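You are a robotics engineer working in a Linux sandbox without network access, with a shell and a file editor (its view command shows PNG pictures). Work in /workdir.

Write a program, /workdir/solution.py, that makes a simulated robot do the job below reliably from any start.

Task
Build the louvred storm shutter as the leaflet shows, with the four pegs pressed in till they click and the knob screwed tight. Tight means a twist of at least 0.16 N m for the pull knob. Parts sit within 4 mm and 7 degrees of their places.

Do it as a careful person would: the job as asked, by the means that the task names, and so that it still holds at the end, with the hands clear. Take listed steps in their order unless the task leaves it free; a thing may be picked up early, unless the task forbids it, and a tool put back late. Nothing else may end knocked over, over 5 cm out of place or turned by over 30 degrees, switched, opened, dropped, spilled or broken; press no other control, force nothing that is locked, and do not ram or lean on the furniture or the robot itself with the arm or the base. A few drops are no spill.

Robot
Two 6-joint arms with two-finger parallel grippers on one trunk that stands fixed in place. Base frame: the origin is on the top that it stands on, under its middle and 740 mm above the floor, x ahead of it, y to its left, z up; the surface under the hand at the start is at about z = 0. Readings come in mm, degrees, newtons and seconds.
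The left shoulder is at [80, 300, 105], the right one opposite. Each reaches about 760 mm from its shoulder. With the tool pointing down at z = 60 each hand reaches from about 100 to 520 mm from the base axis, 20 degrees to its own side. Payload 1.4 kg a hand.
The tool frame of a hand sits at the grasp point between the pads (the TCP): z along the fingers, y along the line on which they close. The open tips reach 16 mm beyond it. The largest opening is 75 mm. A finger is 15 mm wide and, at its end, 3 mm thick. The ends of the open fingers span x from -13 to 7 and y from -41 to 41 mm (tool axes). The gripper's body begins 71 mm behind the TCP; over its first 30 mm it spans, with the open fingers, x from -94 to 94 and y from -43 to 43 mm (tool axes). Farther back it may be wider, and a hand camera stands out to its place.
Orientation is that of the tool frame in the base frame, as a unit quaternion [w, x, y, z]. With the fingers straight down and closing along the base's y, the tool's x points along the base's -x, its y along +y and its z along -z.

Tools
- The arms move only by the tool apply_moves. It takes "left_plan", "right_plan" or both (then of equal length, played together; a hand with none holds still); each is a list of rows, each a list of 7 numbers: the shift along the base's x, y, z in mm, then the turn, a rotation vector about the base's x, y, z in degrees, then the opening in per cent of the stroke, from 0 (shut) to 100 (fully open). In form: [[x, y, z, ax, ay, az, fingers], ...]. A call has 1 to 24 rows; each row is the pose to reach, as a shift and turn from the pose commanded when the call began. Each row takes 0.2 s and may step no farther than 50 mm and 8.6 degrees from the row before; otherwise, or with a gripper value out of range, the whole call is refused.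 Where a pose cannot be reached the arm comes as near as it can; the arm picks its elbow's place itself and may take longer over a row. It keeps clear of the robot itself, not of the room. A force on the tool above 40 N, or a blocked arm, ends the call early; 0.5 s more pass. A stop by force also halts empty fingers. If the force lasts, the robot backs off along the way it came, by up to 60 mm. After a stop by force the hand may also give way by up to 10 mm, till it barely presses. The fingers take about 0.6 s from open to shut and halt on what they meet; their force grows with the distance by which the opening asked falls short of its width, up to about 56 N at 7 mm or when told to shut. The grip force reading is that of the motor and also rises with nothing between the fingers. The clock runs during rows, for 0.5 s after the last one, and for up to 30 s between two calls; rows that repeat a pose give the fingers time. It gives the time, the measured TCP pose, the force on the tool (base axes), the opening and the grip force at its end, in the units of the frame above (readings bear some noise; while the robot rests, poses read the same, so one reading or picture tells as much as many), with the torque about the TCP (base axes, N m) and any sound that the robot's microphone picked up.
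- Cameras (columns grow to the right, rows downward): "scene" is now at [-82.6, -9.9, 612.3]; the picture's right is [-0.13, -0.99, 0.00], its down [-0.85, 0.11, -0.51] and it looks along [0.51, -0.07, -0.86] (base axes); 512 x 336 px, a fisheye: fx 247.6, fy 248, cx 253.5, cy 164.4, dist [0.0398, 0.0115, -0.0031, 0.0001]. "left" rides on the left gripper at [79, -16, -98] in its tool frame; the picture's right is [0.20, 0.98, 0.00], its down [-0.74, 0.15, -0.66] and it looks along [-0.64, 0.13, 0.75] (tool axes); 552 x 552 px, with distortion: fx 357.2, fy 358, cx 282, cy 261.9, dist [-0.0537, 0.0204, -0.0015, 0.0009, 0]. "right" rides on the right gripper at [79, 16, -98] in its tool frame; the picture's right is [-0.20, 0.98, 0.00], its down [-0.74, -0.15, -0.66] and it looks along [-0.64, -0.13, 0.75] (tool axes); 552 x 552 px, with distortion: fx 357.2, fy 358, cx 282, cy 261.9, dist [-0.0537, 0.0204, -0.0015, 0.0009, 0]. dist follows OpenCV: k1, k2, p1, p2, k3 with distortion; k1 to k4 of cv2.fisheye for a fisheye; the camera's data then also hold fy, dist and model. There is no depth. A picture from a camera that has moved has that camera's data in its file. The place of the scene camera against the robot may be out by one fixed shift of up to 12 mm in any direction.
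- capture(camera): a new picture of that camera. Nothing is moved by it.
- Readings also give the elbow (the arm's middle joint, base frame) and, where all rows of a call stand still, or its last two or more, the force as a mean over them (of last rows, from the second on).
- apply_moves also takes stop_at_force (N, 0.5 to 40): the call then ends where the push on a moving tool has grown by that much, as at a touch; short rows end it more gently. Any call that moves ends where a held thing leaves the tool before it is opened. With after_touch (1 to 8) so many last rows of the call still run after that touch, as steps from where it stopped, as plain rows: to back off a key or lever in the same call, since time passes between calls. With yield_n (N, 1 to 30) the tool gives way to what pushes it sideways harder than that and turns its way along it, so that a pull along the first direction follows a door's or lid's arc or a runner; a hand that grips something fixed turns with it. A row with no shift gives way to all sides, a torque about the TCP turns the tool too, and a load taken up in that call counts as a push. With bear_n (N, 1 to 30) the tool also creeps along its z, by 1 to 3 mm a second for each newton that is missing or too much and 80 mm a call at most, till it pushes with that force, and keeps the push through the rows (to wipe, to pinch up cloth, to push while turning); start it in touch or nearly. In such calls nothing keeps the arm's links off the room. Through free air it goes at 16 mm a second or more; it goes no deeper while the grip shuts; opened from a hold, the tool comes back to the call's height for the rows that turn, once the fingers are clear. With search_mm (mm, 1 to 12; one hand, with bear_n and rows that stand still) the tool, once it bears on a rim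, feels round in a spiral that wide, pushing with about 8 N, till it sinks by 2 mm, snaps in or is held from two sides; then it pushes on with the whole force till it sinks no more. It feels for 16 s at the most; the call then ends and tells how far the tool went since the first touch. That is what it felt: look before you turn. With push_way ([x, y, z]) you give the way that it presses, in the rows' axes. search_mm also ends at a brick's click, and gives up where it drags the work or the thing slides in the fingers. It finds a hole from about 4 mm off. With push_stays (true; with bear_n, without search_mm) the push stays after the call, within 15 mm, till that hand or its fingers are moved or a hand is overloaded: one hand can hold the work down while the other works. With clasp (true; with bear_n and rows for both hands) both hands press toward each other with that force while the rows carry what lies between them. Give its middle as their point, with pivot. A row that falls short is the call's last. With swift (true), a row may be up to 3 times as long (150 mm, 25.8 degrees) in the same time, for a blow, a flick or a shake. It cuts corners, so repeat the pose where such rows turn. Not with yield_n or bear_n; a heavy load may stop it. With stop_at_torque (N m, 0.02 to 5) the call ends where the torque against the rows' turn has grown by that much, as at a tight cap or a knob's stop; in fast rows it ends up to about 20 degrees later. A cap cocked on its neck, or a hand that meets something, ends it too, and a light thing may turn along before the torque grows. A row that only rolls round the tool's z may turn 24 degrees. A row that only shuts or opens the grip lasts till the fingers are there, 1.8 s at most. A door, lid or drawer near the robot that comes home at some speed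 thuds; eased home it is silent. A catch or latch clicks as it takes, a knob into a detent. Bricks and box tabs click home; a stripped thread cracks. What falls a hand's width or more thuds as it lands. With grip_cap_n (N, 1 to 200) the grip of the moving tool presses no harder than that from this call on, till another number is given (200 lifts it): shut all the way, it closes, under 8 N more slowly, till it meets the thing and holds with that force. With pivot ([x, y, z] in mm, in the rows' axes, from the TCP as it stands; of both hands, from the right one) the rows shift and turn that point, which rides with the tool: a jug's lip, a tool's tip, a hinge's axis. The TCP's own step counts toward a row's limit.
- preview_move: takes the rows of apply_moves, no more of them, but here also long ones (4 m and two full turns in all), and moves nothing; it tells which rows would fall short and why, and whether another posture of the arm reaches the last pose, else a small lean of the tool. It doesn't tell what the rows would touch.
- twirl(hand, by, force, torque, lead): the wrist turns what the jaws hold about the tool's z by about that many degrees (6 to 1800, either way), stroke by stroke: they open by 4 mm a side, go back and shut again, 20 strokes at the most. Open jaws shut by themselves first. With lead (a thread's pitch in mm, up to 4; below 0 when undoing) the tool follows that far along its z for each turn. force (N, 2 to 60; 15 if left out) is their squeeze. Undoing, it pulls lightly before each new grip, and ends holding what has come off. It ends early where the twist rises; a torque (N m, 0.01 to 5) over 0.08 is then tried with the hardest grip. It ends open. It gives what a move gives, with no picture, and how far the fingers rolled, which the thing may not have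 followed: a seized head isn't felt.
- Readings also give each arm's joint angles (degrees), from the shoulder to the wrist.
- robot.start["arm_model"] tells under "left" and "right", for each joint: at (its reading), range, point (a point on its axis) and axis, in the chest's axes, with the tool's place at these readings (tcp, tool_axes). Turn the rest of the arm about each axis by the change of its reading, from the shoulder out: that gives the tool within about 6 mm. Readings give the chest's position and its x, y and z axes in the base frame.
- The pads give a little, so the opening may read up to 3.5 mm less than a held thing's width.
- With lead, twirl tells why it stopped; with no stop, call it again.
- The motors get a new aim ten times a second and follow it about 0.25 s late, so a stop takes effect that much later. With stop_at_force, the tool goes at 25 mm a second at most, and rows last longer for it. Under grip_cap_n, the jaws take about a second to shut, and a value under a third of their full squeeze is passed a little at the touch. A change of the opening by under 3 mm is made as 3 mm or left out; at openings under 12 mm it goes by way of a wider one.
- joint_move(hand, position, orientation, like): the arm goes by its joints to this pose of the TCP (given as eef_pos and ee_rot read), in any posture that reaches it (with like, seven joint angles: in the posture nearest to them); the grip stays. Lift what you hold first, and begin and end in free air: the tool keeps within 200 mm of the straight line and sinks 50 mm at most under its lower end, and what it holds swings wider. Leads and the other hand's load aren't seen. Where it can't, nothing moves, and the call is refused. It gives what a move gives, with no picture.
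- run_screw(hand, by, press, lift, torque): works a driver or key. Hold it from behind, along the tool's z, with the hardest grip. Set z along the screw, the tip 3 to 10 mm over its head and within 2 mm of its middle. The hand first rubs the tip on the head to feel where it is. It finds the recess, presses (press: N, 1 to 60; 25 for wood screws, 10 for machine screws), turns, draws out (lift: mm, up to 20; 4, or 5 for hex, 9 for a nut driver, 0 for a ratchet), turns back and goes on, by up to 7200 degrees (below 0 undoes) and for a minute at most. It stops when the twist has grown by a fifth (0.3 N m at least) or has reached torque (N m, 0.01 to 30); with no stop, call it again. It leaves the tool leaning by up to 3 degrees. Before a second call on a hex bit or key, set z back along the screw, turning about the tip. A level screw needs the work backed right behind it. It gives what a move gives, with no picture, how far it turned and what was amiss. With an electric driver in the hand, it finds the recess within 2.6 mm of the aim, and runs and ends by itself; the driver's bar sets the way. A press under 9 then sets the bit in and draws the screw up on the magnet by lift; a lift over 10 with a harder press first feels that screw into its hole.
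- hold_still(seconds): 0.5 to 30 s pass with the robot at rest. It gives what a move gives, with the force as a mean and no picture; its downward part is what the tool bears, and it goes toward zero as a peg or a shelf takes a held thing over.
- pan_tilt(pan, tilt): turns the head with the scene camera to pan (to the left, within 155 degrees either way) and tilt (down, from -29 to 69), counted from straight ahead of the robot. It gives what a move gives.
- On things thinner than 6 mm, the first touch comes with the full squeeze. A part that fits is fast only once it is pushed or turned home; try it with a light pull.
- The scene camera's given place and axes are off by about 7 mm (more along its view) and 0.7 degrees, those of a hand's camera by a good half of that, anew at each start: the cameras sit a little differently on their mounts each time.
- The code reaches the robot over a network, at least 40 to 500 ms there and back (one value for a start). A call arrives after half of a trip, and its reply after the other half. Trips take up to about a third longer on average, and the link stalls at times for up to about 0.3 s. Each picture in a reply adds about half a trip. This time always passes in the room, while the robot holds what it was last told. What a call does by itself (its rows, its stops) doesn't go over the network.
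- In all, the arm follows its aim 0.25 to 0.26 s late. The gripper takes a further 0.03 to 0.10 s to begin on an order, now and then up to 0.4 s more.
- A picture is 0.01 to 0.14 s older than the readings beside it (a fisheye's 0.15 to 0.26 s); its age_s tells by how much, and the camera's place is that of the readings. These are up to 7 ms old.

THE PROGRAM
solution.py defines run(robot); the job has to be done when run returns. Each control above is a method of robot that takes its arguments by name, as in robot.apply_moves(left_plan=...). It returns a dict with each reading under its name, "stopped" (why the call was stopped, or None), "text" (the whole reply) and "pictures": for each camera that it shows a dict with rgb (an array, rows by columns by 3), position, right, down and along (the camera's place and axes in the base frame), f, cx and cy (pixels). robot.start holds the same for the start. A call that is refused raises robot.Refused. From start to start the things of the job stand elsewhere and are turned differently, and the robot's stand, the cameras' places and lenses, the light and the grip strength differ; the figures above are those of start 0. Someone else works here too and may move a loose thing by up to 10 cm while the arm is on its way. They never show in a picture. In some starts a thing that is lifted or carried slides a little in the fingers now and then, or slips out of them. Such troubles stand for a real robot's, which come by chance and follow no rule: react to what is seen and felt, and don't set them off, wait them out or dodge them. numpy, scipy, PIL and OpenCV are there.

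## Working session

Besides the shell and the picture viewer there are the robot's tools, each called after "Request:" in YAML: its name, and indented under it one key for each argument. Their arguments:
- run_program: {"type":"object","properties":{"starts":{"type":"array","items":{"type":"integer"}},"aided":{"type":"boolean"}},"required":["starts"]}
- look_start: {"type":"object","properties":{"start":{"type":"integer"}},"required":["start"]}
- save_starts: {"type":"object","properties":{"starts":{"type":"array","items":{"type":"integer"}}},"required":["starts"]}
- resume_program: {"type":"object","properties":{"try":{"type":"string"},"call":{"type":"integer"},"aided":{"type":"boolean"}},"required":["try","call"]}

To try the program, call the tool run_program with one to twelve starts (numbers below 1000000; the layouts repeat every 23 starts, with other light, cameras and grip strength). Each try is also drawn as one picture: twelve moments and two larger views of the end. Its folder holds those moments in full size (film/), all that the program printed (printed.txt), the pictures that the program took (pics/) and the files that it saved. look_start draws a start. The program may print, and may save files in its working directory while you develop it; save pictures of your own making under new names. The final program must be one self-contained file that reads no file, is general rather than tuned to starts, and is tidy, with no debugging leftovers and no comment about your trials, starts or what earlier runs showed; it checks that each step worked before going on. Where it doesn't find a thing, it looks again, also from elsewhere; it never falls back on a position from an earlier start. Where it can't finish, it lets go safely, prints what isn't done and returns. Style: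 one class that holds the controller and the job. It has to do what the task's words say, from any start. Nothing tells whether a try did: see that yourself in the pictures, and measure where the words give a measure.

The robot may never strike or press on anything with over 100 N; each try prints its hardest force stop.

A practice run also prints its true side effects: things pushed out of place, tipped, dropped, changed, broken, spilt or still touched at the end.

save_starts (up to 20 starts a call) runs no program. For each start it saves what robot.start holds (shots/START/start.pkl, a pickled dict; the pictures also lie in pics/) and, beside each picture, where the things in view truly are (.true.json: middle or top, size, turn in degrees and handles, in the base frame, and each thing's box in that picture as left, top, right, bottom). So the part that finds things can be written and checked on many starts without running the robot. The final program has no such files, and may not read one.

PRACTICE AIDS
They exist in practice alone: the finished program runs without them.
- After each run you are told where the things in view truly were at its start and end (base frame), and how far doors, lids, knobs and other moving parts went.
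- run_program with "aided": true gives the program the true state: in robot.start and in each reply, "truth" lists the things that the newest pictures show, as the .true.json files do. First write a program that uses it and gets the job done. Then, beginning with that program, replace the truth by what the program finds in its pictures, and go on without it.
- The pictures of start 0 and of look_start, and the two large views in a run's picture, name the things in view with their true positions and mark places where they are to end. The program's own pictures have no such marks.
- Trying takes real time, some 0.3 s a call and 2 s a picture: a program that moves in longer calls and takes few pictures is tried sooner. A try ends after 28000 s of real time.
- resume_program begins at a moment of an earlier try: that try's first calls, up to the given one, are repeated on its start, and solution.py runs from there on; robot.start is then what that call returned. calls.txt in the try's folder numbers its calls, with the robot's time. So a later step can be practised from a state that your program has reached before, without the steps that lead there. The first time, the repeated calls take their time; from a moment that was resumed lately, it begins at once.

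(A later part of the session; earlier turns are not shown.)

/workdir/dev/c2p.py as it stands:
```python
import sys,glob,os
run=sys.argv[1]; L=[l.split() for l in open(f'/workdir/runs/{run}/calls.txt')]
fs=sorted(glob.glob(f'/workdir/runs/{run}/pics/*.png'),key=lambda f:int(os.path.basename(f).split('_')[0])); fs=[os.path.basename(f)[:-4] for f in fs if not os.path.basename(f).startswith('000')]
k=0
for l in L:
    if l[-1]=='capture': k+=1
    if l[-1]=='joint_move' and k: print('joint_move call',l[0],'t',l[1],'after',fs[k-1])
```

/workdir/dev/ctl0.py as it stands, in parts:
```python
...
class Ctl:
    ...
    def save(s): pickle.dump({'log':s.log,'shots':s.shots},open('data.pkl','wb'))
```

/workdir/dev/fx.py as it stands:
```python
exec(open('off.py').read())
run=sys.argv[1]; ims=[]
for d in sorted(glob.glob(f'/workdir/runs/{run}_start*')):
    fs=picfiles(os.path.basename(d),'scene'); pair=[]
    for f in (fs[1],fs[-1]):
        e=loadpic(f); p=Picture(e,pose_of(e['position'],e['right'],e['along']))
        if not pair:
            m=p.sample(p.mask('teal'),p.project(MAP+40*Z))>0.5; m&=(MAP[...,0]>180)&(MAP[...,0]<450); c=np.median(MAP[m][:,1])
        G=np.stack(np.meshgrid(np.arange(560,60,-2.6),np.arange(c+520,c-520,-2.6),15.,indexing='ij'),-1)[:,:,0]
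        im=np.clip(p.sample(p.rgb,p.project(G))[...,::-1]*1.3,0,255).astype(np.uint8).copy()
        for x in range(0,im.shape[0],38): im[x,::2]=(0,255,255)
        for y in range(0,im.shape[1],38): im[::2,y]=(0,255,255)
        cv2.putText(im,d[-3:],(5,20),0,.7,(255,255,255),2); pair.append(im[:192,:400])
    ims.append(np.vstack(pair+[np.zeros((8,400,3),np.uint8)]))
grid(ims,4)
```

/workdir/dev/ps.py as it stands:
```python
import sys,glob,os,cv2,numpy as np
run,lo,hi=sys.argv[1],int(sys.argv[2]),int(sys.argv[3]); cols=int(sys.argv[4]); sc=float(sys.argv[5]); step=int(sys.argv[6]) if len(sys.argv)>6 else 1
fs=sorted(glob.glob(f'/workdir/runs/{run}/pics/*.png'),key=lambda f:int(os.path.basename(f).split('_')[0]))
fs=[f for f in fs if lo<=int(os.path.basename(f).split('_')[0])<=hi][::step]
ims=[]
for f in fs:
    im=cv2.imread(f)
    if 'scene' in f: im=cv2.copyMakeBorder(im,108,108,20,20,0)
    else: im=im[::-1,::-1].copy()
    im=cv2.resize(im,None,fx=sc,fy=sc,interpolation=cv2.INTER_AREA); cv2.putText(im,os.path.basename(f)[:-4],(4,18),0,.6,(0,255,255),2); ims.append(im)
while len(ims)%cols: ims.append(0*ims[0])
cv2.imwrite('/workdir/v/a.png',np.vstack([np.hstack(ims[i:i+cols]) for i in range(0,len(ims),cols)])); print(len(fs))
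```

Request:
run_program:
  starts: [192,193,194,195,196,197,198,199,200,201,202,206]

```text
start 192: the program ran to its end; ended at 1952 s after 1810 calls; force stops 0; side effects: none; picture: runs/066_start192/film.png
truly, at the start (base frame, mm): louvre slat middle [324.0, 557.0, 29.0], turned -88.0 degrees; louvre slat middle [325.0, 526.0, 29.0], turned -88.0 degrees; louvre slat middle [327.0, 495.0, 29.0], turned -88.0 degrees; louvre slat middle [328.0, 464.0, 29.0], turned -88.0 degrees; louvre slat middle [329.0, 433.0, 29.0], turned -88.0 degrees; louvre slat middle [330.0, 402.0, 29.0], turned -88.0 degrees; louvre slat middle [331.0, 371.0, 29.0], turned -88.0 degrees; cover strip middle [210.0, -72.0, 10.0], turned -5.0 degrees; cover strip middle [306.0, -161.0, 20.0], turned 3.0 degrees; shutter peg middle [508.0, -308.0, 8.0], turned -34.0 degrees; shutter peg middle [340.0, -269.0, 8.0], turned -99.0 degrees; shutter peg middle [186.0, -317.0, 8.0], turned -145.0 degrees; shutter peg middle [484.0, -115.0, 8.0], turned 77.0 degrees; pull knob middle [545.0, -146.0, 14.0], turned -29.0 degrees; peg block middle [271.0, -239.0, 11.0], turned -86.0 degrees; slat holder middle [328.0, 464.0, 11.0], turned -88.0 degrees
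truly, at the end (base frame, mm): louvre slat middle [314.0, 38.0, 23.0], turned -90.0 degrees; louvre slat middle [315.0, 72.0, 23.0], turned -90.0 degrees; louvre slat middle [314.0, 106.0, 23.0], turned -90.0 degrees; louvre slat middle [314.0, 140.0, 23.0], turned -90.0 degrees; louvre slat middle [312.0, 174.0, 23.0], turned -90.0 degrees; louvre slat middle [313.0, 208.0, 23.0], turned -90.0 degrees; louvre slat middle [313.0, 242.0, 23.0], turned -90.0 degrees; cover strip middle [225.0, 141.0, 48.0], turned -90.0 degrees; cover strip middle [403.0, 140.0, 48.0], turned 90.0 degrees; shutter peg middle [402.0, 276.0, 48.0], turned -125.0 degrees; shutter peg middle [224.0, 276.0, 48.0], turned -119.0 degrees; pull knob middle [313.0, 299.0, 64.0], turned -108.0 degrees
Setback: the peg is not where it was.
Setback: the peg has not clicked.
Setback: the peg is not where it was.
The shutter is built.

start 193: the program ran to its end; ended at 2222 s after 1913 calls; force stops 0; side effects: none; picture: runs/066_start193/film.png
truly, at the start (base frame, mm): louvre slat middle [350.0, 487.0, 29.0], turned -76.0 degrees; louvre slat middle [358.0, 457.0, 29.0], turned -76.0 degrees; louvre slat middle [365.0, 426.0, 29.0], turned -76.0 degrees; louvre slat middle [373.0, 396.0, 29.0], turned -76.0 degrees; louvre slat middle [380.0, 366.0, 29.0], turned -76.0 degrees; louvre slat middle [388.0, 336.0, 29.0], turned -76.0 degrees; louvre slat middle [395.0, 306.0, 29.0], turned -76.0 degrees; cover strip middle [301.0, -178.0, 6.0], turned -180.0 degrees; cover strip middle [275.0, -274.0, 20.0], turned -1.0 degrees; shutter peg middle [91.0, -124.0, 8.0], turned 42.0 degrees; shutter peg middle [26.0, -140.0, 8.0], turned -179.0 degrees; shutter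 peg middle [365.0, -467.0, 8.0], turned -78.0 degrees; shutter peg middle [354.0, -382.0, 8.0], turned -178.0 degrees; slat holder middle [373.0, 396.0, 11.0], turned -76.0 degrees; bead rest middle [275.0, -247.0, 7.0], turned -91.0 degrees; peg block middle [243.0, -345.0, 11.0], turned -90.0 degrees
truly, at the end (base frame, mm): louvre slat middle [264.0, -62.0, 23.0], turned -90.0 degrees; louvre slat middle [262.0, -28.0, 23.0], turned -90.0 degrees; louvre slat middle [264.0, 6.0, 23.0], turned -90.0 degrees; louvre slat middle [264.0, 40.0, 23.0], turned -90.0 degrees; louvre slat middle [264.0, 74.0, 23.0], turned -90.0 degrees; louvre slat middle [264.0, 108.0, 23.0], turned -90.0 degrees; louvre slat middle [264.0, 142.0, 23.0], turned -90.0 degrees; cover strip middle [353.0, 40.0, 48.0], turned -90.0 degrees; cover strip middle [174.0, 40.0, 48.0], turned -90.0 degrees; shutter peg middle [175.0, 176.0, 48.0], turned -90.0 degrees; shutter peg middle [353.0, 175.0, 48.0], turned -72.0 degrees; pull knob middle [264.0, 199.0, 64.0], turned -55.0 degrees
Setback: the cover strip is not where it was.
Setback: the right arm was stopped: out of reach.
Setback: the right hand missed the peg.
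The shutter is built.

start 194: the program ran to its end; ended at 2045 s after 1558 calls; force stops 0; side effects: none; picture: runs/066_start194/film.png
truly, at the start (base frame, mm): louvre slat middle [270.0, 699.0, 29.0], turned -100.0 degrees; louvre slat middle [264.0, 668.0, 29.0], turned -100.0 degrees; louvre slat middle [259.0, 638.0, 29.0], turned -100.0 degrees; louvre slat middle [254.0, 607.0, 29.0], turned -100.0 degrees; louvre slat middle [249.0, 577.0, 29.0], turned -100.0 degrees; louvre slat middle [244.0, 546.0, 29.0], turned -100.0 degrees; louvre slat middle [238.0, 516.0, 29.0], turned -100.0 degrees; cover strip middle [124.0, 20.0, 6.0], turned 85.0 degrees; cover strip middle [462.0, -118.0, 14.0], turned -81.0 degrees; shutter peg middle [293.0, -225.0, 8.0], turned 139.0 degrees; shutter peg middle [175.0, -244.0, 8.0], turned -105.0 degrees; shutter peg middle [200.0, -25.0, 8.0], turned -167.0 degrees; shutter peg middle [474.0, 116.0, 8.0], turned -156.0 degrees; pull knob middle [655.0, -6.0, 14.0], turned 124.0 degrees; shutter frame middle [313.0, 240.0, 30.0], turned -90.0 degrees; peg block middle [293.0, -145.0, 11.0], turned -90.0 degrees
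truly, at the end (base frame, mm): louvre slat middle [315.0, 138.0, 23.0], turned 90.0 degrees; louvre slat middle [315.0, 172.0, 23.0], turned -90.0 degrees; louvre slat middle [314.0, 206.0, 23.0], turned -90.0 degrees; louvre slat middle [314.0, 240.0, 23.0], turned -90.0 degrees; louvre slat middle [312.0, 274.0, 23.0], turned -90.0 degrees; louvre slat middle [314.0, 308.0, 23.0], turned -90.0 degrees; louvre slat middle [314.0, 342.0, 23.0], turned -90.0 degrees; cover strip middle [402.0, 240.0, 48.0], turned 90.0 degrees; cover strip middle [224.0, 239.0, 48.0], turned -90.0 degrees; shutter peg middle [225.0, 376.0, 48.0], turned -65.0 degrees; pull knob middle [314.0, 399.0, 64.0], turned 27.0 degrees
Setback: the left arm was stopped: stopped in row 8 (left hand): the held thing left the tool; the commanded pose is now the measured one.
The shutter is built.

start 195: the program ran to its end; ended at 2602 s after 1628 calls; force stops 0; side effects: none; picture: runs/066_start195/film.png
truly, at the start (base frame, mm): louvre slat middle [390.0, 93.0, 29.0], turned -119.0 degrees; louvre slat middle [376.0, 66.0, 29.0], turned -119.0 degrees; louvre slat middle [361.0, 39.0, 29.0], turned -119.0 degrees; louvre slat middle [346.0, 12.0, 29.0], turned -119.0 degrees; louvre slat middle [331.0, -15.0, 29.0], turned -119.0 degrees; louvre slat middle [316.0, -43.0, 29.0], turned -119.0 degrees; louvre slat middle [301.0, -70.0, 29.0], turned -119.0 degrees; cover strip middle [168.0, -630.0, 18.0], turned 176.0 degrees; cover strip middle [552.0, -689.0, 6.0], turned -159.0 degrees; shutter peg middle [50.0, -449.0, 8.0], turned -56.0 degrees; shutter peg middle [74.0, -495.0, 8.0], turned -159.0 degrees; pull knob middle [50.0, -763.0, 14.0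], turned -23.0 degrees; shutter frame middle [263.0, -310.0, 30.0], turned -90.0 degrees; leaflet middle [643.0, -294.0, 133.0], turned -97.0 degrees; paint tin middle [688.0, 240.0, 53.0], turned -80.0 degrees; slat holder middle [346.0, 12.0, 11.0], turned -119.0 degrees
truly, at the end (base frame, mm): louvre slat middle [262.0, -411.0, 23.0], turned -90.0 degrees; louvre slat middle [262.0, -377.0, 23.0], turned -90.0 degrees; louvre slat middle [262.0, -343.0, 23.0], turned -90.0 degrees; louvre slat middle [263.0, -309.0, 23.0], turned -90.0 degrees; louvre slat middle [262.0, -275.0, 23.0], turned -90.0 degrees; louvre slat middle [264.0, -241.0, 23.0], turned -90.0 degrees; louvre slat middle [264.0, -207.0, 23.0], turned -90.0 degrees; cover strip middle [352.0, -310.0, 48.0], turned 90.0 degrees; cover strip middle [175.0, -309.0, 48.0], turned -90.0 degrees; shutter peg middle [352.0, -446.0, 48.0], turned 116.0 degrees; shutter peg middle [175.0, -173.0, 48.0], turned 169.0 degrees; shutter peg middle [174.0, -445.0, 48.0], turned 178.0 degrees; shutter peg middle [353.0, -174.0, 48.0], turned 138.0 degrees; pull knob middle [264.0, -150.0, 64.0], turned 125.0 degrees
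Setback: the right hand missed the cover strip.
Setback: the cover strip is not where it was.
Setback: the peg is not where it was.
The shutter is built.

start 196: the program ran to its end; ended at 1959 s after 1634 calls; force stops 0; side effects: none; picture: runs/066_start196/film.png
truly, at the start (base frame, mm): louvre slat middle [376.0, 482.0, 29.0], turned -79.0 degrees; louvre slat middle [382.0, 451.0, 29.0], turned -79.0 degrees; louvre slat middle [388.0, 421.0, 29.0], turned -79.0 degrees; louvre slat middle [394.0, 390.0, 29.0], turned -79.0 degrees; louvre slat middle [399.0, 360.0, 29.0], turned -79.0 degrees; louvre slat middle [405.0, 329.0, 29.0], turned -79.0 degrees; louvre slat middle [411.0, 299.0, 29.0], turned -79.0 degrees; cover strip middle [338.0, -208.0, 20.0], turned 0.0 degrees; cover strip middle [338.0, -262.0, 20.0], turned 0.0 degrees; shutter peg middle [565.0, -306.0, 8.0], turned -106.0 degrees; shutter peg middle [545.0, -237.0, 8.0], turned 46.0 degrees; shutter peg middle [519.0, -131.0, 8.0], turned 69.0 degrees; shutter peg middle [48.0, -143.0, 8.0], turned -112.0 degrees; pull knob middle [350.0, -469.0, 14.0], turned 147.0 degrees; slat holder middle [394.0, 390.0, 11.0], turned -79.0 degrees; bead rest middle [338.0, -235.0, 7.0], turned -90.0 degrees
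truly, at the end (base frame, mm): louvre slat middle [313.0, -61.0, 23.0], turned -90.0 degrees; louvre slat middle [314.0, -27.0, 23.0], turned -90.0 degrees; louvre slat middle [313.0, 7.0, 23.0], turned -90.0 degrees; louvre slat middle [313.0, 41.0, 23.0], turned -90.0 degrees; louvre slat middle [313.0, 75.0, 23.0], turned -90.0 degrees; louvre slat middle [311.0, 109.0, 23.0], turned -90.0 degrees; louvre slat middle [312.0, 143.0, 23.0], turned -90.0 degrees; cover strip middle [402.0, 41.0, 48.0], turned 90.0 degrees; cover strip middle [224.0, 40.0, 48.0], turned 90.0 degrees; shutter peg middle [401.0, 177.0, 48.0], turned -155.0 degrees; shutter peg middle [223.0, 176.0, 48.0], turned -119.0 degrees; pull knob middle [312.0, 199.0, 64.0], turned -81.0 degrees
Setback: the peg is not where it was.
Setback: the peg is not where it was.
The shutter is built.

start 197: the program ran to its end; ended at 1804 s after 1406 calls; force stops 0; side effects: none; picture: runs/066_start197/film.png
truly, at the start (base frame, mm): louvre slat middle [237.0, 293.0, 29.0], turned -89.0 degrees; louvre slat middle [237.0, 262.0, 29.0], turned -89.0 degrees; louvre slat middle [238.0, 231.0, 29.0], turned -89.0 degrees; louvre slat middle [239.0, 200.0, 29.0], turned -89.0 degrees; louvre slat middle [239.0, 169.0, 29.0], turned -89.0 degrees; louvre slat middle [240.0, 138.0, 29.0], turned -89.0 degrees; louvre slat middle [240.0, 107.0, 29.0], turned -89.0 degrees; cover strip middle [291.0, -418.0, 20.0], turned -4.0 degrees; cover strip middle [310.0, -675.0, 6.0], turned 17.0 degrees; shutter peg middle [80.0, -427.0, 8.0], turned 153.0 degrees; shutter peg middle [489.0, -188.0, 8.0], turned -23.0 degrees; shutter peg middle [506.0, -298.0, 8.0], turned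 54.0 degrees; pull knob middle [473.0, -363.0, 14.0], turned -109.0 degrees; shutter frame middle [313.0, -160.0, 30.0], turned -90.0 degrees; slat holder middle [239.0, 200.0, 11.0], turned -89.0 degrees; bead rest middle [289.0, -445.0, 7.0], turned -94.0 degrees
truly, at the end (base frame, mm): louvre slat middle [313.0, -262.0, 23.0], turned -90.0 degrees; louvre slat middle [313.0, -228.0, 23.0], turned -90.0 degrees; louvre slat middle [314.0, -194.0, 23.0], turned -90.0 degrees; louvre slat middle [314.0, -160.0, 23.0], turned -90.0 degrees; louvre slat middle [312.0, -126.0, 23.0], turned -90.0 degrees; louvre slat middle [312.0, -92.0, 23.0], turned -90.0 degrees; louvre slat middle [312.0, -58.0, 23.0], turned -90.0 degrees; cover strip middle [402.0, -160.0, 48.0], turned 90.0 degrees; cover strip middle [225.0, -160.0, 48.0], turned 90.0 degrees; shutter peg middle [224.0, -24.0, 48.0], turned 100.0 degrees; shutter peg middle [402.0, -24.0, 48.0], turned 130.0 degrees; pull knob middle [313.0, -1.0, 64.0], turned -55.0 degrees
The shutter is built.

start 198: the program ran to its end; ended at 1899 s after 1147 calls; force stops 0; side effects: none; picture: runs/066_start198/film.png
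truly, at the start (base frame, mm): louvre slat middle [285.0, 158.0, 29.0], turned -96.0 degrees; louvre slat middle [282.0, 127.0, 29.0], turned -96.0 degrees; louvre slat middle [279.0, 96.0, 29.0], turned -96.0 degrees; louvre slat middle [276.0, 65.0, 29.0], turned -96.0 degrees; louvre slat middle [273.0, 34.0, 29.0], turned -96.0 degrees; louvre slat middle [270.0, 4.0, 29.0], turned -96.0 degrees; louvre slat middle [267.0, -27.0, 29.0], turned -96.0 degrees; cover strip middle [179.0, -477.0, 6.0], turned 178.0 degrees; cover strip middle [317.0, -570.0, 20.0], turned 3.0 degrees; shutter peg middle [426.0, -762.0, 8.0], turned 3.0 degrees; shutter peg middle [71.0, -542.0, 8.0], turned 134.0 degrees; pull knob middle [474.0, -361.0, 14.0], turned -65.0 degrees; shutter frame middle [313.0, -260.0, 30.0], turned -90.0 degrees; leaflet middle [623.0, -169.0, 133.0], turned -93.0 degrees; slat holder middle [276.0, 65.0, 11.0], turned -96.0 degrees; bead rest middle [315.0, -543.0, 7.0], turned -87.0 degrees
truly, at the end (base frame, mm): louvre slat middle [313.0, -362.0, 23.0], turned -90.0 degrees; louvre slat middle [313.0, -328.0, 23.0], turned -90.0 degrees; louvre slat middle [313.0, -294.0, 23.0], turned -90.0 degrees; louvre slat middle [313.0, -260.0, 23.0], turned -90.0 degrees; louvre slat middle [313.0, -226.0, 23.0], turned -90.0 degrees; louvre slat middle [314.0, -192.0, 23.0], turned -90.0 degrees; louvre slat middle [315.0, -158.0, 23.0], turned -90.0 degrees; cover strip middle [225.0, -259.0, 48.0], turned -90.0 degrees; cover strip middle [402.0, -260.0, 48.0], turned 90.0 degrees; shutter peg middle [224.0, -396.0, 48.0], turned 134.0 degrees; pull knob middle [314.0, -101.0, 64.0], turned 138.0 degrees
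The shutter is built.

start 199: the program ran to its end; ended at 2071 s after 1478 calls; force stops 0; side effects: none; picture: runs/066_start199/film.png
truly, at the start (base frame, mm): louvre slat middle [284.0, 224.0, 29.0], turned -110.0 degrees; louvre slat middle [274.0, 195.0, 29.0], turned -110.0 degrees; louvre slat middle [263.0, 166.0, 29.0], turned -110.0 degrees; louvre slat middle [252.0, 137.0, 29.0], turned -110.0 degrees; louvre slat middle [241.0, 108.0, 29.0], turned -110.0 degrees; louvre slat middle [231.0, 79.0, 29.0], turned -110.0 degrees; louvre slat middle [220.0, 50.0, 29.0], turned -110.0 degrees; cover strip middle [143.0, -438.0, 17.0], turned 4.0 degrees; cover strip middle [288.0, -512.0, 20.0], turned 0.0 degrees; shutter peg middle [93.0, -503.0, 8.0], turned -123.0 degrees; shutter peg middle [523.0, -481.0, 8.0], turned 16.0 degrees; shutter peg middle [191.0, -700.0, 8.0], turned 175.0 degrees; shutter peg middle [439.0, -434.0, 8.0], turned 29.0 degrees; leaflet middle [538.0, -179.0, 133.0], turned -91.0 degrees; shutter frame middle [263.0, -210.0, 30.0], turned -90.0 degrees; slat holder middle [252.0, 137.0, 11.0], turned -110.0 degrees
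truly, at the end (base frame, mm): louvre slat middle [265.0, -312.0, 23.0], turned -90.0 degrees; louvre slat middle [263.0, -278.0, 23.0], turned -90.0 degrees; louvre slat middle [263.0, -244.0, 23.0], turned -90.0 degrees; louvre slat middle [263.0, -210.0, 23.0], turned -90.0 degrees; louvre slat middle [264.0, -176.0, 23.0], turned 90.0 degrees; louvre slat middle [264.0, -142.0, 23.0], turned -90.0 degrees; louvre slat middle [262.0, -108.0, 23.0], turned -90.0 degrees; cover strip middle [175.0, -210.0, 48.0], turned 90.0 degrees; cover strip middle [352.0, -210.0, 48.0], turned 90.0 degrees; shutter peg middle [352.0, -74.0, 48.0], turned 165.0 degrees; shutter peg middle [175.0, -346.0, 49.0], turned 137.0 degrees; shutter peg middle [174.0, -74.0, 48.0], turned 56.0 degrees; pull knob middle [263.0, -51.0, 64.0], turned -56.0 degrees
Setback: the right arm was stopped: out of reach.
Setback: the knob is not where it was.
Setback: the right arm was stopped: stopped in row 1 (right hand): the held thing left the tool; the commanded pose is now the measured one.
The shutter is built.

start 200: the program ran to its end; ended at 1643 s after 1175 calls; force stops 0; side effects: none; picture: runs/066_start200/film.png
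truly, at the start (base frame, mm): louvre slat middle [369.0, 521.0, 29.0], turned -114.0 degrees; louvre slat middle [356.0, 492.0, 29.0], turned -114.0 degrees; louvre slat middle [344.0, 464.0, 29.0], turned -114.0 degrees; louvre slat middle [331.0, 436.0, 29.0], turned -114.0 degrees; louvre slat middle [318.0, 407.0, 29.0], turned -114.0 degrees; louvre slat middle [306.0, 379.0, 29.0], turned -114.0 degrees; louvre slat middle [293.0, 351.0, 29.0], turned -114.0 degrees; cover strip middle [286.0, -169.0, 20.0], turned -3.0 degrees; cover strip middle [283.0, -223.0, 20.0], turned -3.0 degrees; shutter peg middle [495.0, -276.0, 8.0], turned -51.0 degrees; shutter peg middle [432.0, -320.0, 8.0], turned -15.0 degrees; shutter peg middle [468.0, -95.0, 8.0], turned 154.0 degrees; pull knob middle [487.0, -390.0, 14.0], turned 19.0 degrees; peg block middle [293.0, -295.0, 11.0], turned -90.0 degrees; bead rest middle [285.0, -196.0, 7.0], turned -93.0 degrees; slat holder middle [331.0, 436.0, 11.0], turned -114.0 degrees
truly, at the end (base frame, mm): louvre slat middle [315.0, -12.0, 23.0], turned -90.0 degrees; louvre slat middle [313.0, 22.0, 23.0], turned -90.0 degrees; louvre slat middle [312.0, 56.0, 23.0], turned -90.0 degrees; louvre slat middle [313.0, 90.0, 23.0], turned -90.0 degrees; louvre slat middle [313.0, 124.0, 23.0], turned -90.0 degrees; louvre slat middle [315.0, 158.0, 23.0], turned -90.0 degrees; louvre slat middle [313.0, 192.0, 23.0], turned -90.0 degrees; cover strip middle [224.0, 90.0, 48.0], turned 90.0 degrees; cover strip middle [402.0, 89.0, 48.0], turned 90.0 degrees; shutter peg middle [402.0, 226.0, 48.0], turned -99.0 degrees; shutter peg middle [223.0, 226.0, 50.0], turned -30.0 degrees; pull knob middle [313.0, 249.0,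 64.0], turned -61.0 degrees
The shutter is built.

start 201: the program ran to its end; ended at 1935 s after 1305 calls; force stops 0; side effects: none; picture: runs/066_start201/film.png
truly, at the start (base frame, mm): louvre slat middle [354.0, 288.0, 29.0], turned -54.0 degrees; louvre slat middle [372.0, 263.0, 29.0], turned -54.0 degrees; louvre slat middle [390.0, 238.0, 29.0], turned -54.0 degrees; louvre slat middle [408.0, 212.0, 29.0], turned -54.0 degrees; louvre slat middle [426.0, 187.0, 29.0], turned -54.0 degrees; louvre slat middle [444.0, 162.0, 29.0], turned -54.0 degrees; louvre slat middle [462.0, 137.0, 29.0], turned -54.0 degrees; cover strip middle [294.0, -398.0, 20.0], turned -5.0 degrees; cover strip middle [259.0, -468.0, 20.0], turned 177.0 degrees; shutter peg middle [112.0, -525.0, 8.0], turned 63.0 degrees; shutter peg middle [444.0, -478.0, 8.0], turned -174.0 degrees; shutter peg middle [476.0, -556.0, 8.0], turned -41.0 degrees; shutter peg middle [467.0, -242.0, 8.0], turned -28.0 degrees; pull knob middle [312.0, -655.0, 14.0], turned 90.0 degrees; slat holder middle [408.0, 212.0, 11.0], turned -54.0 degrees; shutter frame middle [313.0, -160.0, 30.0], turned -90.0 degrees
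truly, at the end (base frame, mm): louvre slat middle [312.0, -262.0, 23.0], turned -90.0 degrees; louvre slat middle [312.0, -228.0, 23.0], turned -90.0 degrees; louvre slat middle [314.0, -194.0, 23.0], turned -90.0 degrees; louvre slat middle [313.0, -160.0, 23.0], turned -90.0 degrees; louvre slat middle [312.0, -126.0, 23.0], turned -90.0 degrees; louvre slat middle [313.0, -92.0, 23.0], turned -90.0 degrees; louvre slat middle [314.0, -58.0, 23.0], turned -90.0 degrees; cover strip middle [224.0, -160.0, 48.0], turned 90.0 degrees; cover strip middle [402.0, -161.0, 48.0], turned -90.0 degrees; shutter peg middle [402.0, -25.0, 48.0], turned -107.0 degrees; shutter peg middle [224.0, -24.0, 48.0], turned -79.0 degrees; shutter peg middle [224.0, -296.0, 48.0], turned 106.0 degrees; pull knob middle [314.0, -1.0, 64.0], turned -166.0 degrees
The shutter is built.

start 202: the program ran to its end; ended at 2018 s after 1233 calls; force stops 0; side effects: none; picture: runs/066_start202/film.png
truly, at the start (base frame, mm): louvre slat middle [215.0, 189.0, 29.0], turned -90.0 degrees; louvre slat middle [215.0, 158.0, 29.0], turned -90.0 degrees; louvre slat middle [215.0, 127.0, 29.0], turned -90.0 degrees; louvre slat middle [215.0, 96.0, 29.0], turned -90.0 degrees; louvre slat middle [215.0, 65.0, 29.0], turned -90.0 degrees; louvre slat middle [215.0, 34.0, 29.0], turned -90.0 degrees; louvre slat middle [215.0, 3.0, 29.0], turned -90.0 degrees; cover strip middle [320.0, -477.0, 14.0], turned 179.0 degrees; cover strip middle [590.0, -597.0, 6.0], turned 84.0 degrees; shutter peg middle [184.0, -574.0, 8.0], turned 123.0 degrees; shutter peg middle [331.0, -720.0, 8.0], turned -140.0 degrees; shutter peg middle [227.0, -736.0, 8.0], turned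 34.0 degrees; shutter peg middle [484.0, -425.0, 8.0], turned 58.0 degrees; pull knob middle [51.0, -536.0, 14.0], turned 81.0 degrees; shutter frame middle [313.0, -260.0, 30.0], turned -90.0 degrees; bead rest middle [360.0, -536.0, 7.0], turned -85.0 degrees
truly, at the end (base frame, mm): louvre slat middle [313.0, -361.0, 23.0], turned -90.0 degrees; louvre slat middle [314.0, -327.0, 23.0], turned -90.0 degrees; louvre slat middle [313.0, -293.0, 23.0], turned -90.0 degrees; louvre slat middle [313.0, -259.0, 23.0], turned -90.0 degrees; louvre slat middle [311.0, -225.0, 23.0], turned -90.0 degrees; louvre slat middle [312.0, -191.0, 23.0], turned -90.0 degrees; louvre slat middle [311.0, -157.0, 23.0], turned -90.0 degrees; cover strip middle [402.0, -259.0, 48.0], turned -90.0 degrees; cover strip middle [224.0, -259.0, 48.0], turned -90.0 degrees; shutter peg middle [402.0, -123.0, 48.0], turned 145.0 degrees; shutter peg middle [223.0, -124.0, 49.0], turned 58.0 degrees; pull knob middle [312.0, -100.0, 64.0], turned 148.0 degrees
Setback: the peg is not where it was.
The shutter is built.

start 206: the program ran to its end; ended at 2477 s after 1448 calls; force stops 0; side effects: none; picture: runs/066_start206/film.png
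truly, at the start (base frame, mm): louvre slat middle [347.0, 382.0, 29.0], turned -65.0 degrees; louvre slat middle [360.0, 354.0, 29.0], turned -65.0 degrees; louvre slat middle [373.0, 325.0, 29.0], turned -65.0 degrees; louvre slat middle [386.0, 297.0, 29.0], turned -65.0 degrees; louvre slat middle [399.0, 269.0, 29.0], turned -65.0 degrees; louvre slat middle [412.0, 241.0, 29.0], turned -65.0 degrees; louvre slat middle [425.0, 213.0, 29.0], turned -65.0 degrees; cover strip middle [298.0, -281.0, 18.0], turned 173.0 degrees; cover strip middle [338.0, -362.0, 20.0], turned 0.0 degrees; shutter peg middle [424.0, -569.0, 8.0], turned -175.0 degrees; shutter peg middle [555.0, -390.0, 8.0], turned -141.0 degrees; pull knob middle [614.0, -411.0, 14.0], turned -43.0 degrees; slat holder middle [386.0, 297.0, 11.0], turned -65.0 degrees; peg block middle [293.0, -445.0, 11.0], turned -90.0 degrees; bead rest middle [338.0, -335.0, 7.0], turned -90.0 degrees; shutter frame middle [313.0, -60.0, 30.0], turned -90.0 degrees
truly, at the end (base frame, mm): louvre slat middle [314.0, -161.0, 23.0], turned -90.0 degrees; louvre slat middle [314.0, -127.0, 23.0], turned -90.0 degrees; louvre slat middle [312.0, -93.0, 23.0], turned -90.0 degrees; louvre slat middle [313.0, -59.0, 23.0], turned -90.0 degrees; louvre slat middle [312.0, -25.0, 23.0], turned -90.0 degrees; louvre slat middle [313.0, 9.0, 23.0], turned -90.0 degrees; louvre slat middle [313.0, 43.0, 23.0], turned -90.0 degrees; cover strip middle [224.0, -60.0, 48.0], turned -90.0 degrees; cover strip middle [403.0, -60.0, 48.0], turned 90.0 degrees; shutter peg middle [403.0, 76.0, 48.0], turned -56.0 degrees; shutter peg middle [225.0, -195.0, 48.0], turned -80.0 degrees; shutter peg middle [225.0, 76.0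, 49.0], turned -56.0 degrees; pull knob middle [314.0, 99.0, 64.0], turned -153.0 degrees
The shutter is built.
```

```bash
cd /workdir/dev; python fx.py 066; cp ../v/a.png ../v/b.png; cd ..; python - <<'E'
from PIL import Image, ImageDraw
import glob, numpy as np, cv2
D=sorted(glob.glob('runs/066_start*'))
sheet=Image.new('RGB',(3*520,4*380))
for i,d in enumerate(D):
    f=sorted(glob.glob(f'{d}/film/*'))[-1]
    im=Image.open(f).convert('RGB'); a=np.array(im).astype(int)
    y=(a[...,0]>120)&(a[...,1]>0.68*a[...,0])&(a[...,2]<0.33*a[...,0])
    n,l,st,c=cv2.connectedComponentsWithStats(y.astype(np.uint8))
    k=np.argsort(-st[1:,4])[:2]+1
    cx,cy=c[k].mean(0)
    cr=im.crop((int(cx-104),int(cy-76),int(cx+104),int(cy+76))).resize((520,380),Image.LANCZOS)
    ImageDraw.Draw(cr).text((5,5),d[-3:],fill='white')
    sheet.paste(cr,(i%3*520,i//3*380))
sheet.save('v/a.png')
E
cd dev; for s in 194 199; do echo $s; python c2p.py 066_start$s; done
```

```text
194
joint_move call 145 t 264.1 after 169_left
joint_move call 271 t 477.4 after 298_left
joint_move call 295 t 529.7 after 333_left
joint_move call 493 t 885.7 after 539_right
joint_move call 613 t 996.6 after 661_left
joint_move call 874 t 1265.5 after 911_left
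joint_move call 992 t 1356.0 after 1047_left
199
joint_move call 572 t 821.4 after 573_right
joint_move call 1291 t 1610.2 after 1291_right
joint_move call 1371 t 1753.1 after 1430_right
```

View /workdir/v/a.png

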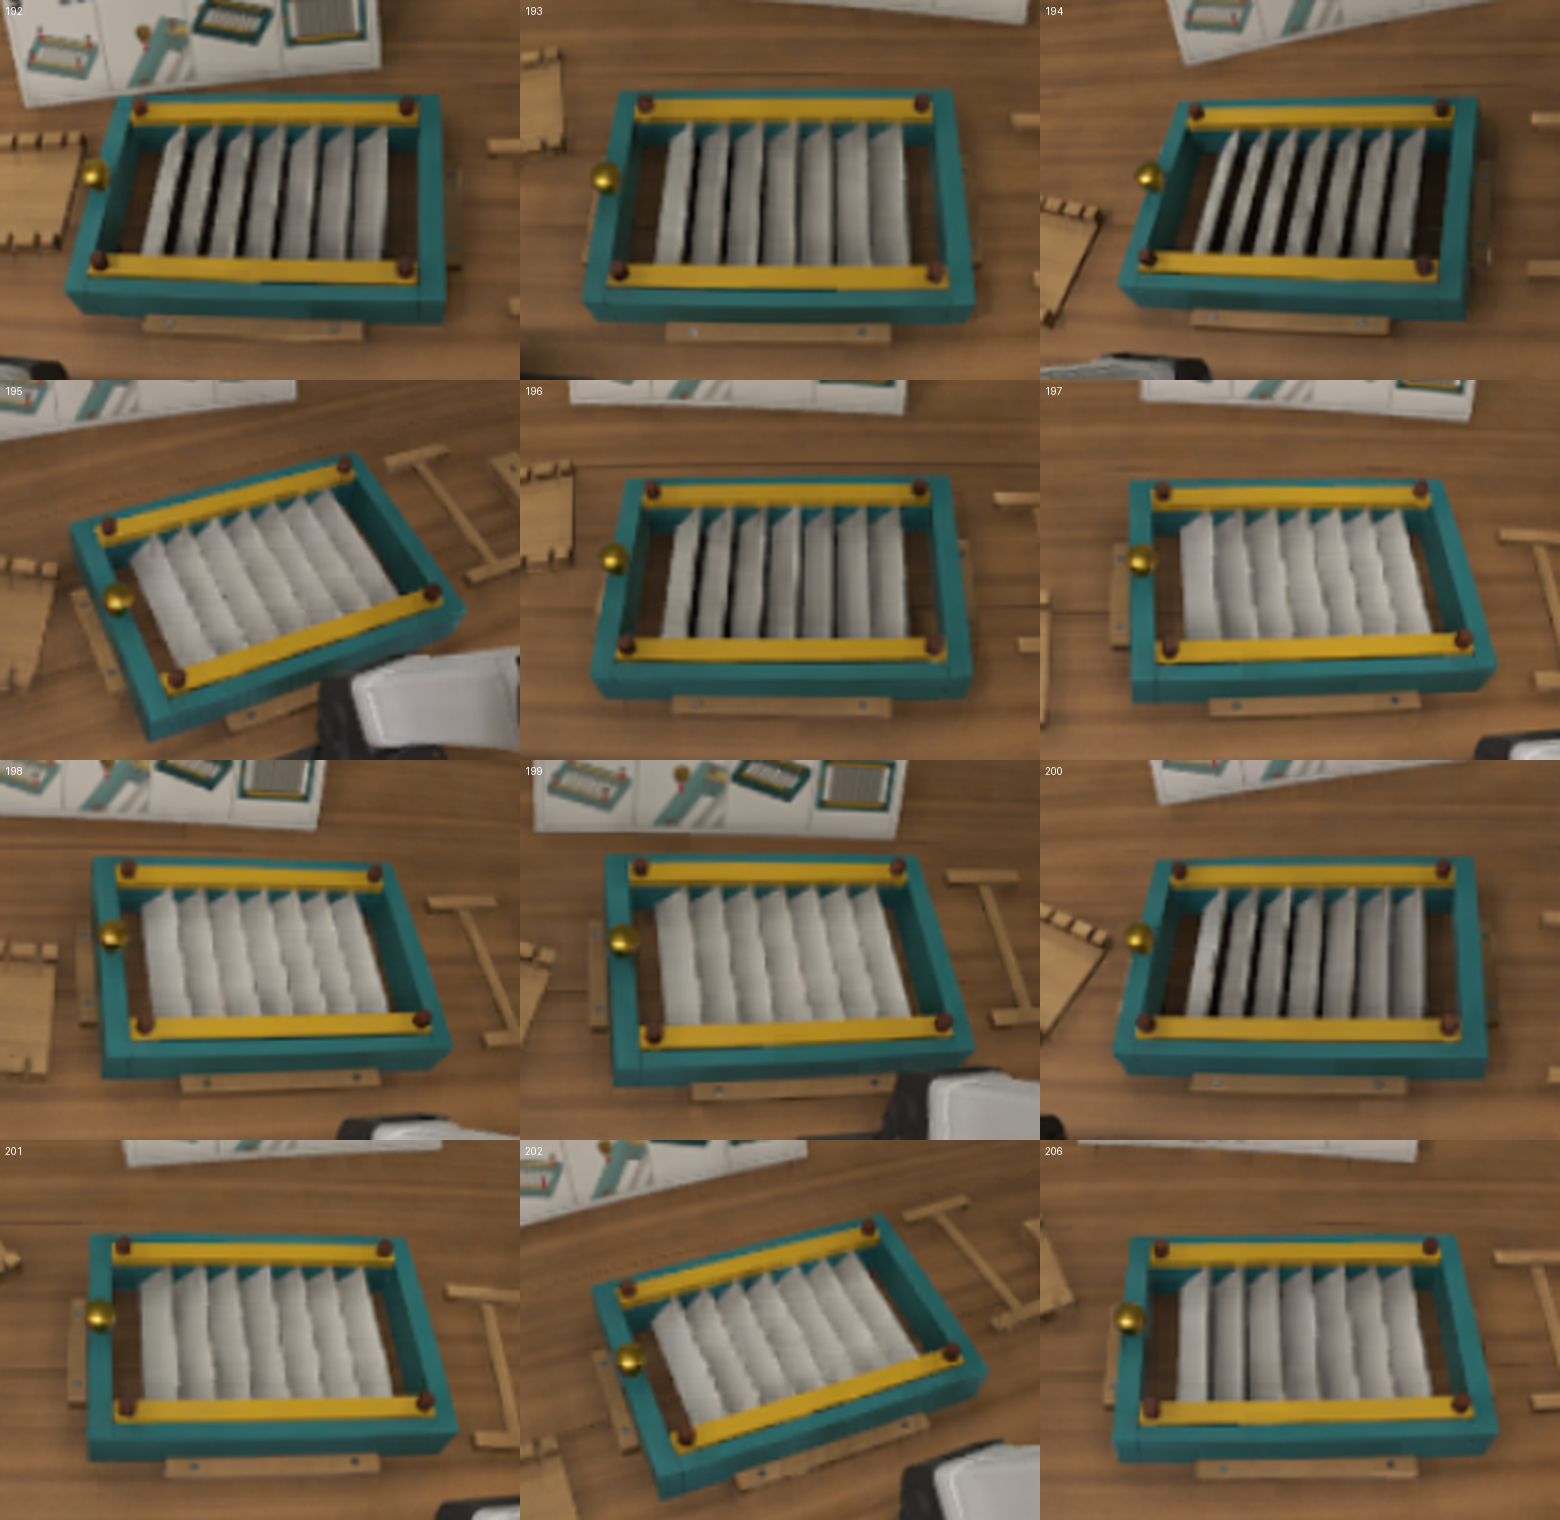

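View /workdir/v/b.png

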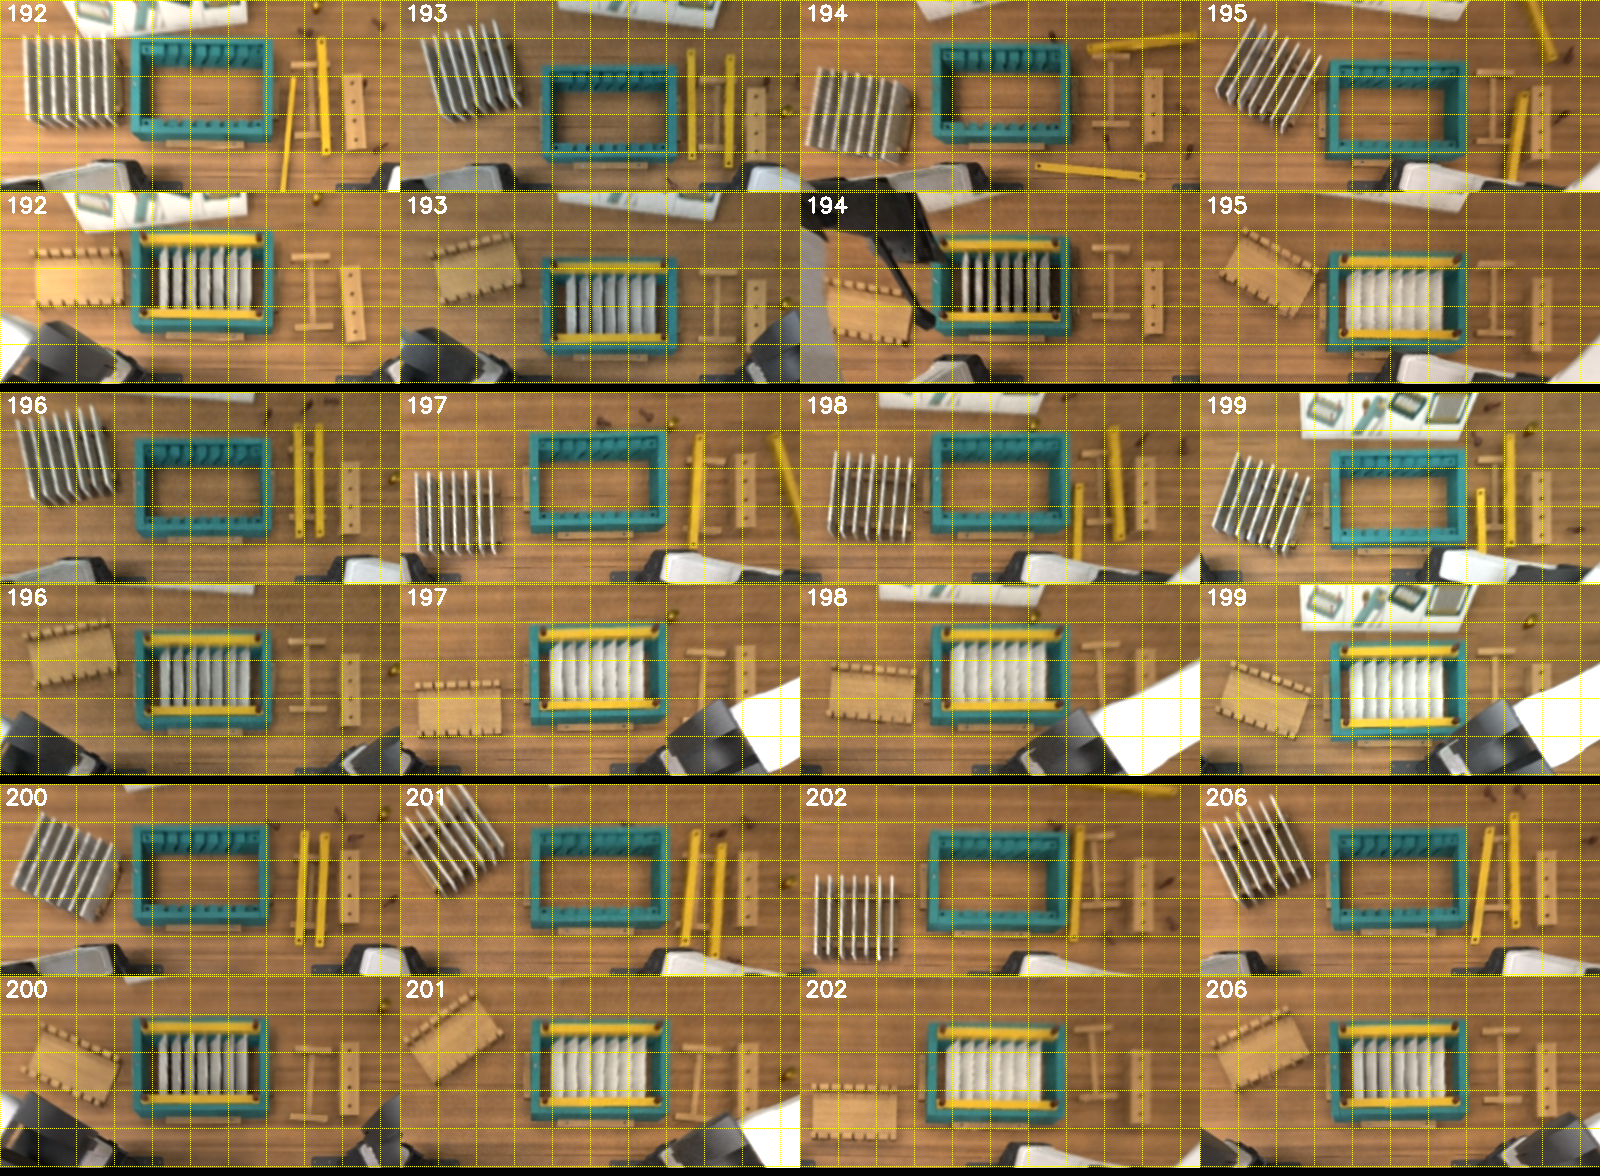

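```bash
cd /workdir/dev; python ps.py 066_start194 160 205 8 0.34; cp ../v/a.png ../v/b.png; python ps.py 066_start199 1415 1475 8 0.34; python - <<'E'
import cv2,numpy as np
cv2.imwrite('/workdir/v/a.png',np.vstack([cv2.imread('/workdir/v/b.png'),cv2.imread('/workdir/v/a.png')]))
E
cmp ../solution.py ../runs/066_start206/solution.py && echo same
```

```text
8
7
same
```

View /workdir/v/a.png

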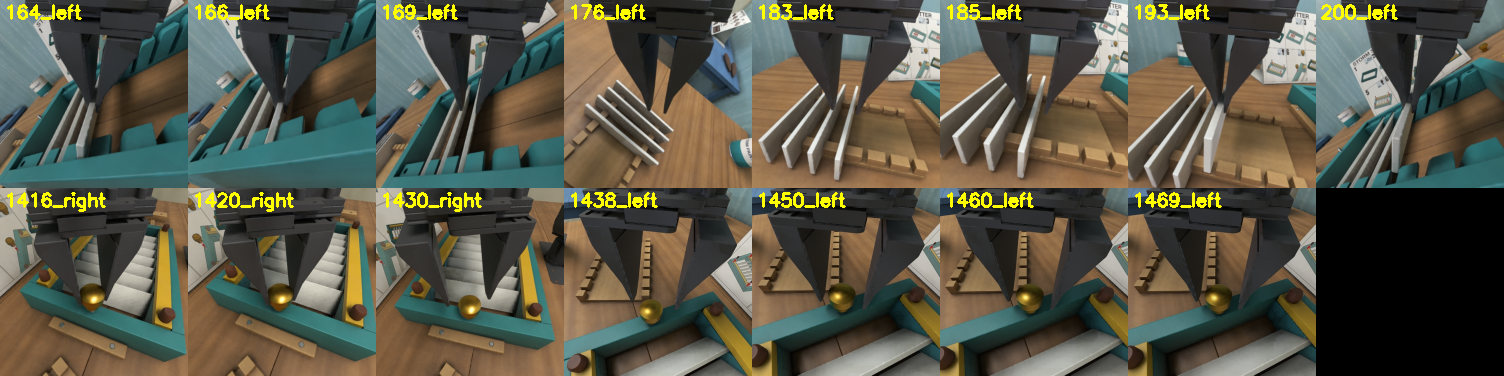

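```bash
cd /workdir/dev; ls ../runs/066_start194/pics | grep scene.png | sort -n | tr '\n' ' '; echo; ls ../runs/066_start199/pics | grep scene.png | sort -n | tr '\n' ' '; python ps.py 066_start199 1260 1415 8 0.34; cp ../v/a.png ../v/b.png; python ps.py 066_start194 1250 1700 8 0.34; python - <<'E'
import cv2,numpy as np
cv2.imwrite('/workdir/v/a.png',np.vstack([cv2.imread('/workdir/v/b.png'),cv2.imread('/workdir/v/a.png')]))
E
```

```text
000_scene.png 011_scene.png 378_scene.png 532_scene.png 1267_scene.png 
000_scene.png 011_scene.png 464_scene.png 694_scene.png 1265_scene.png 20
28
```

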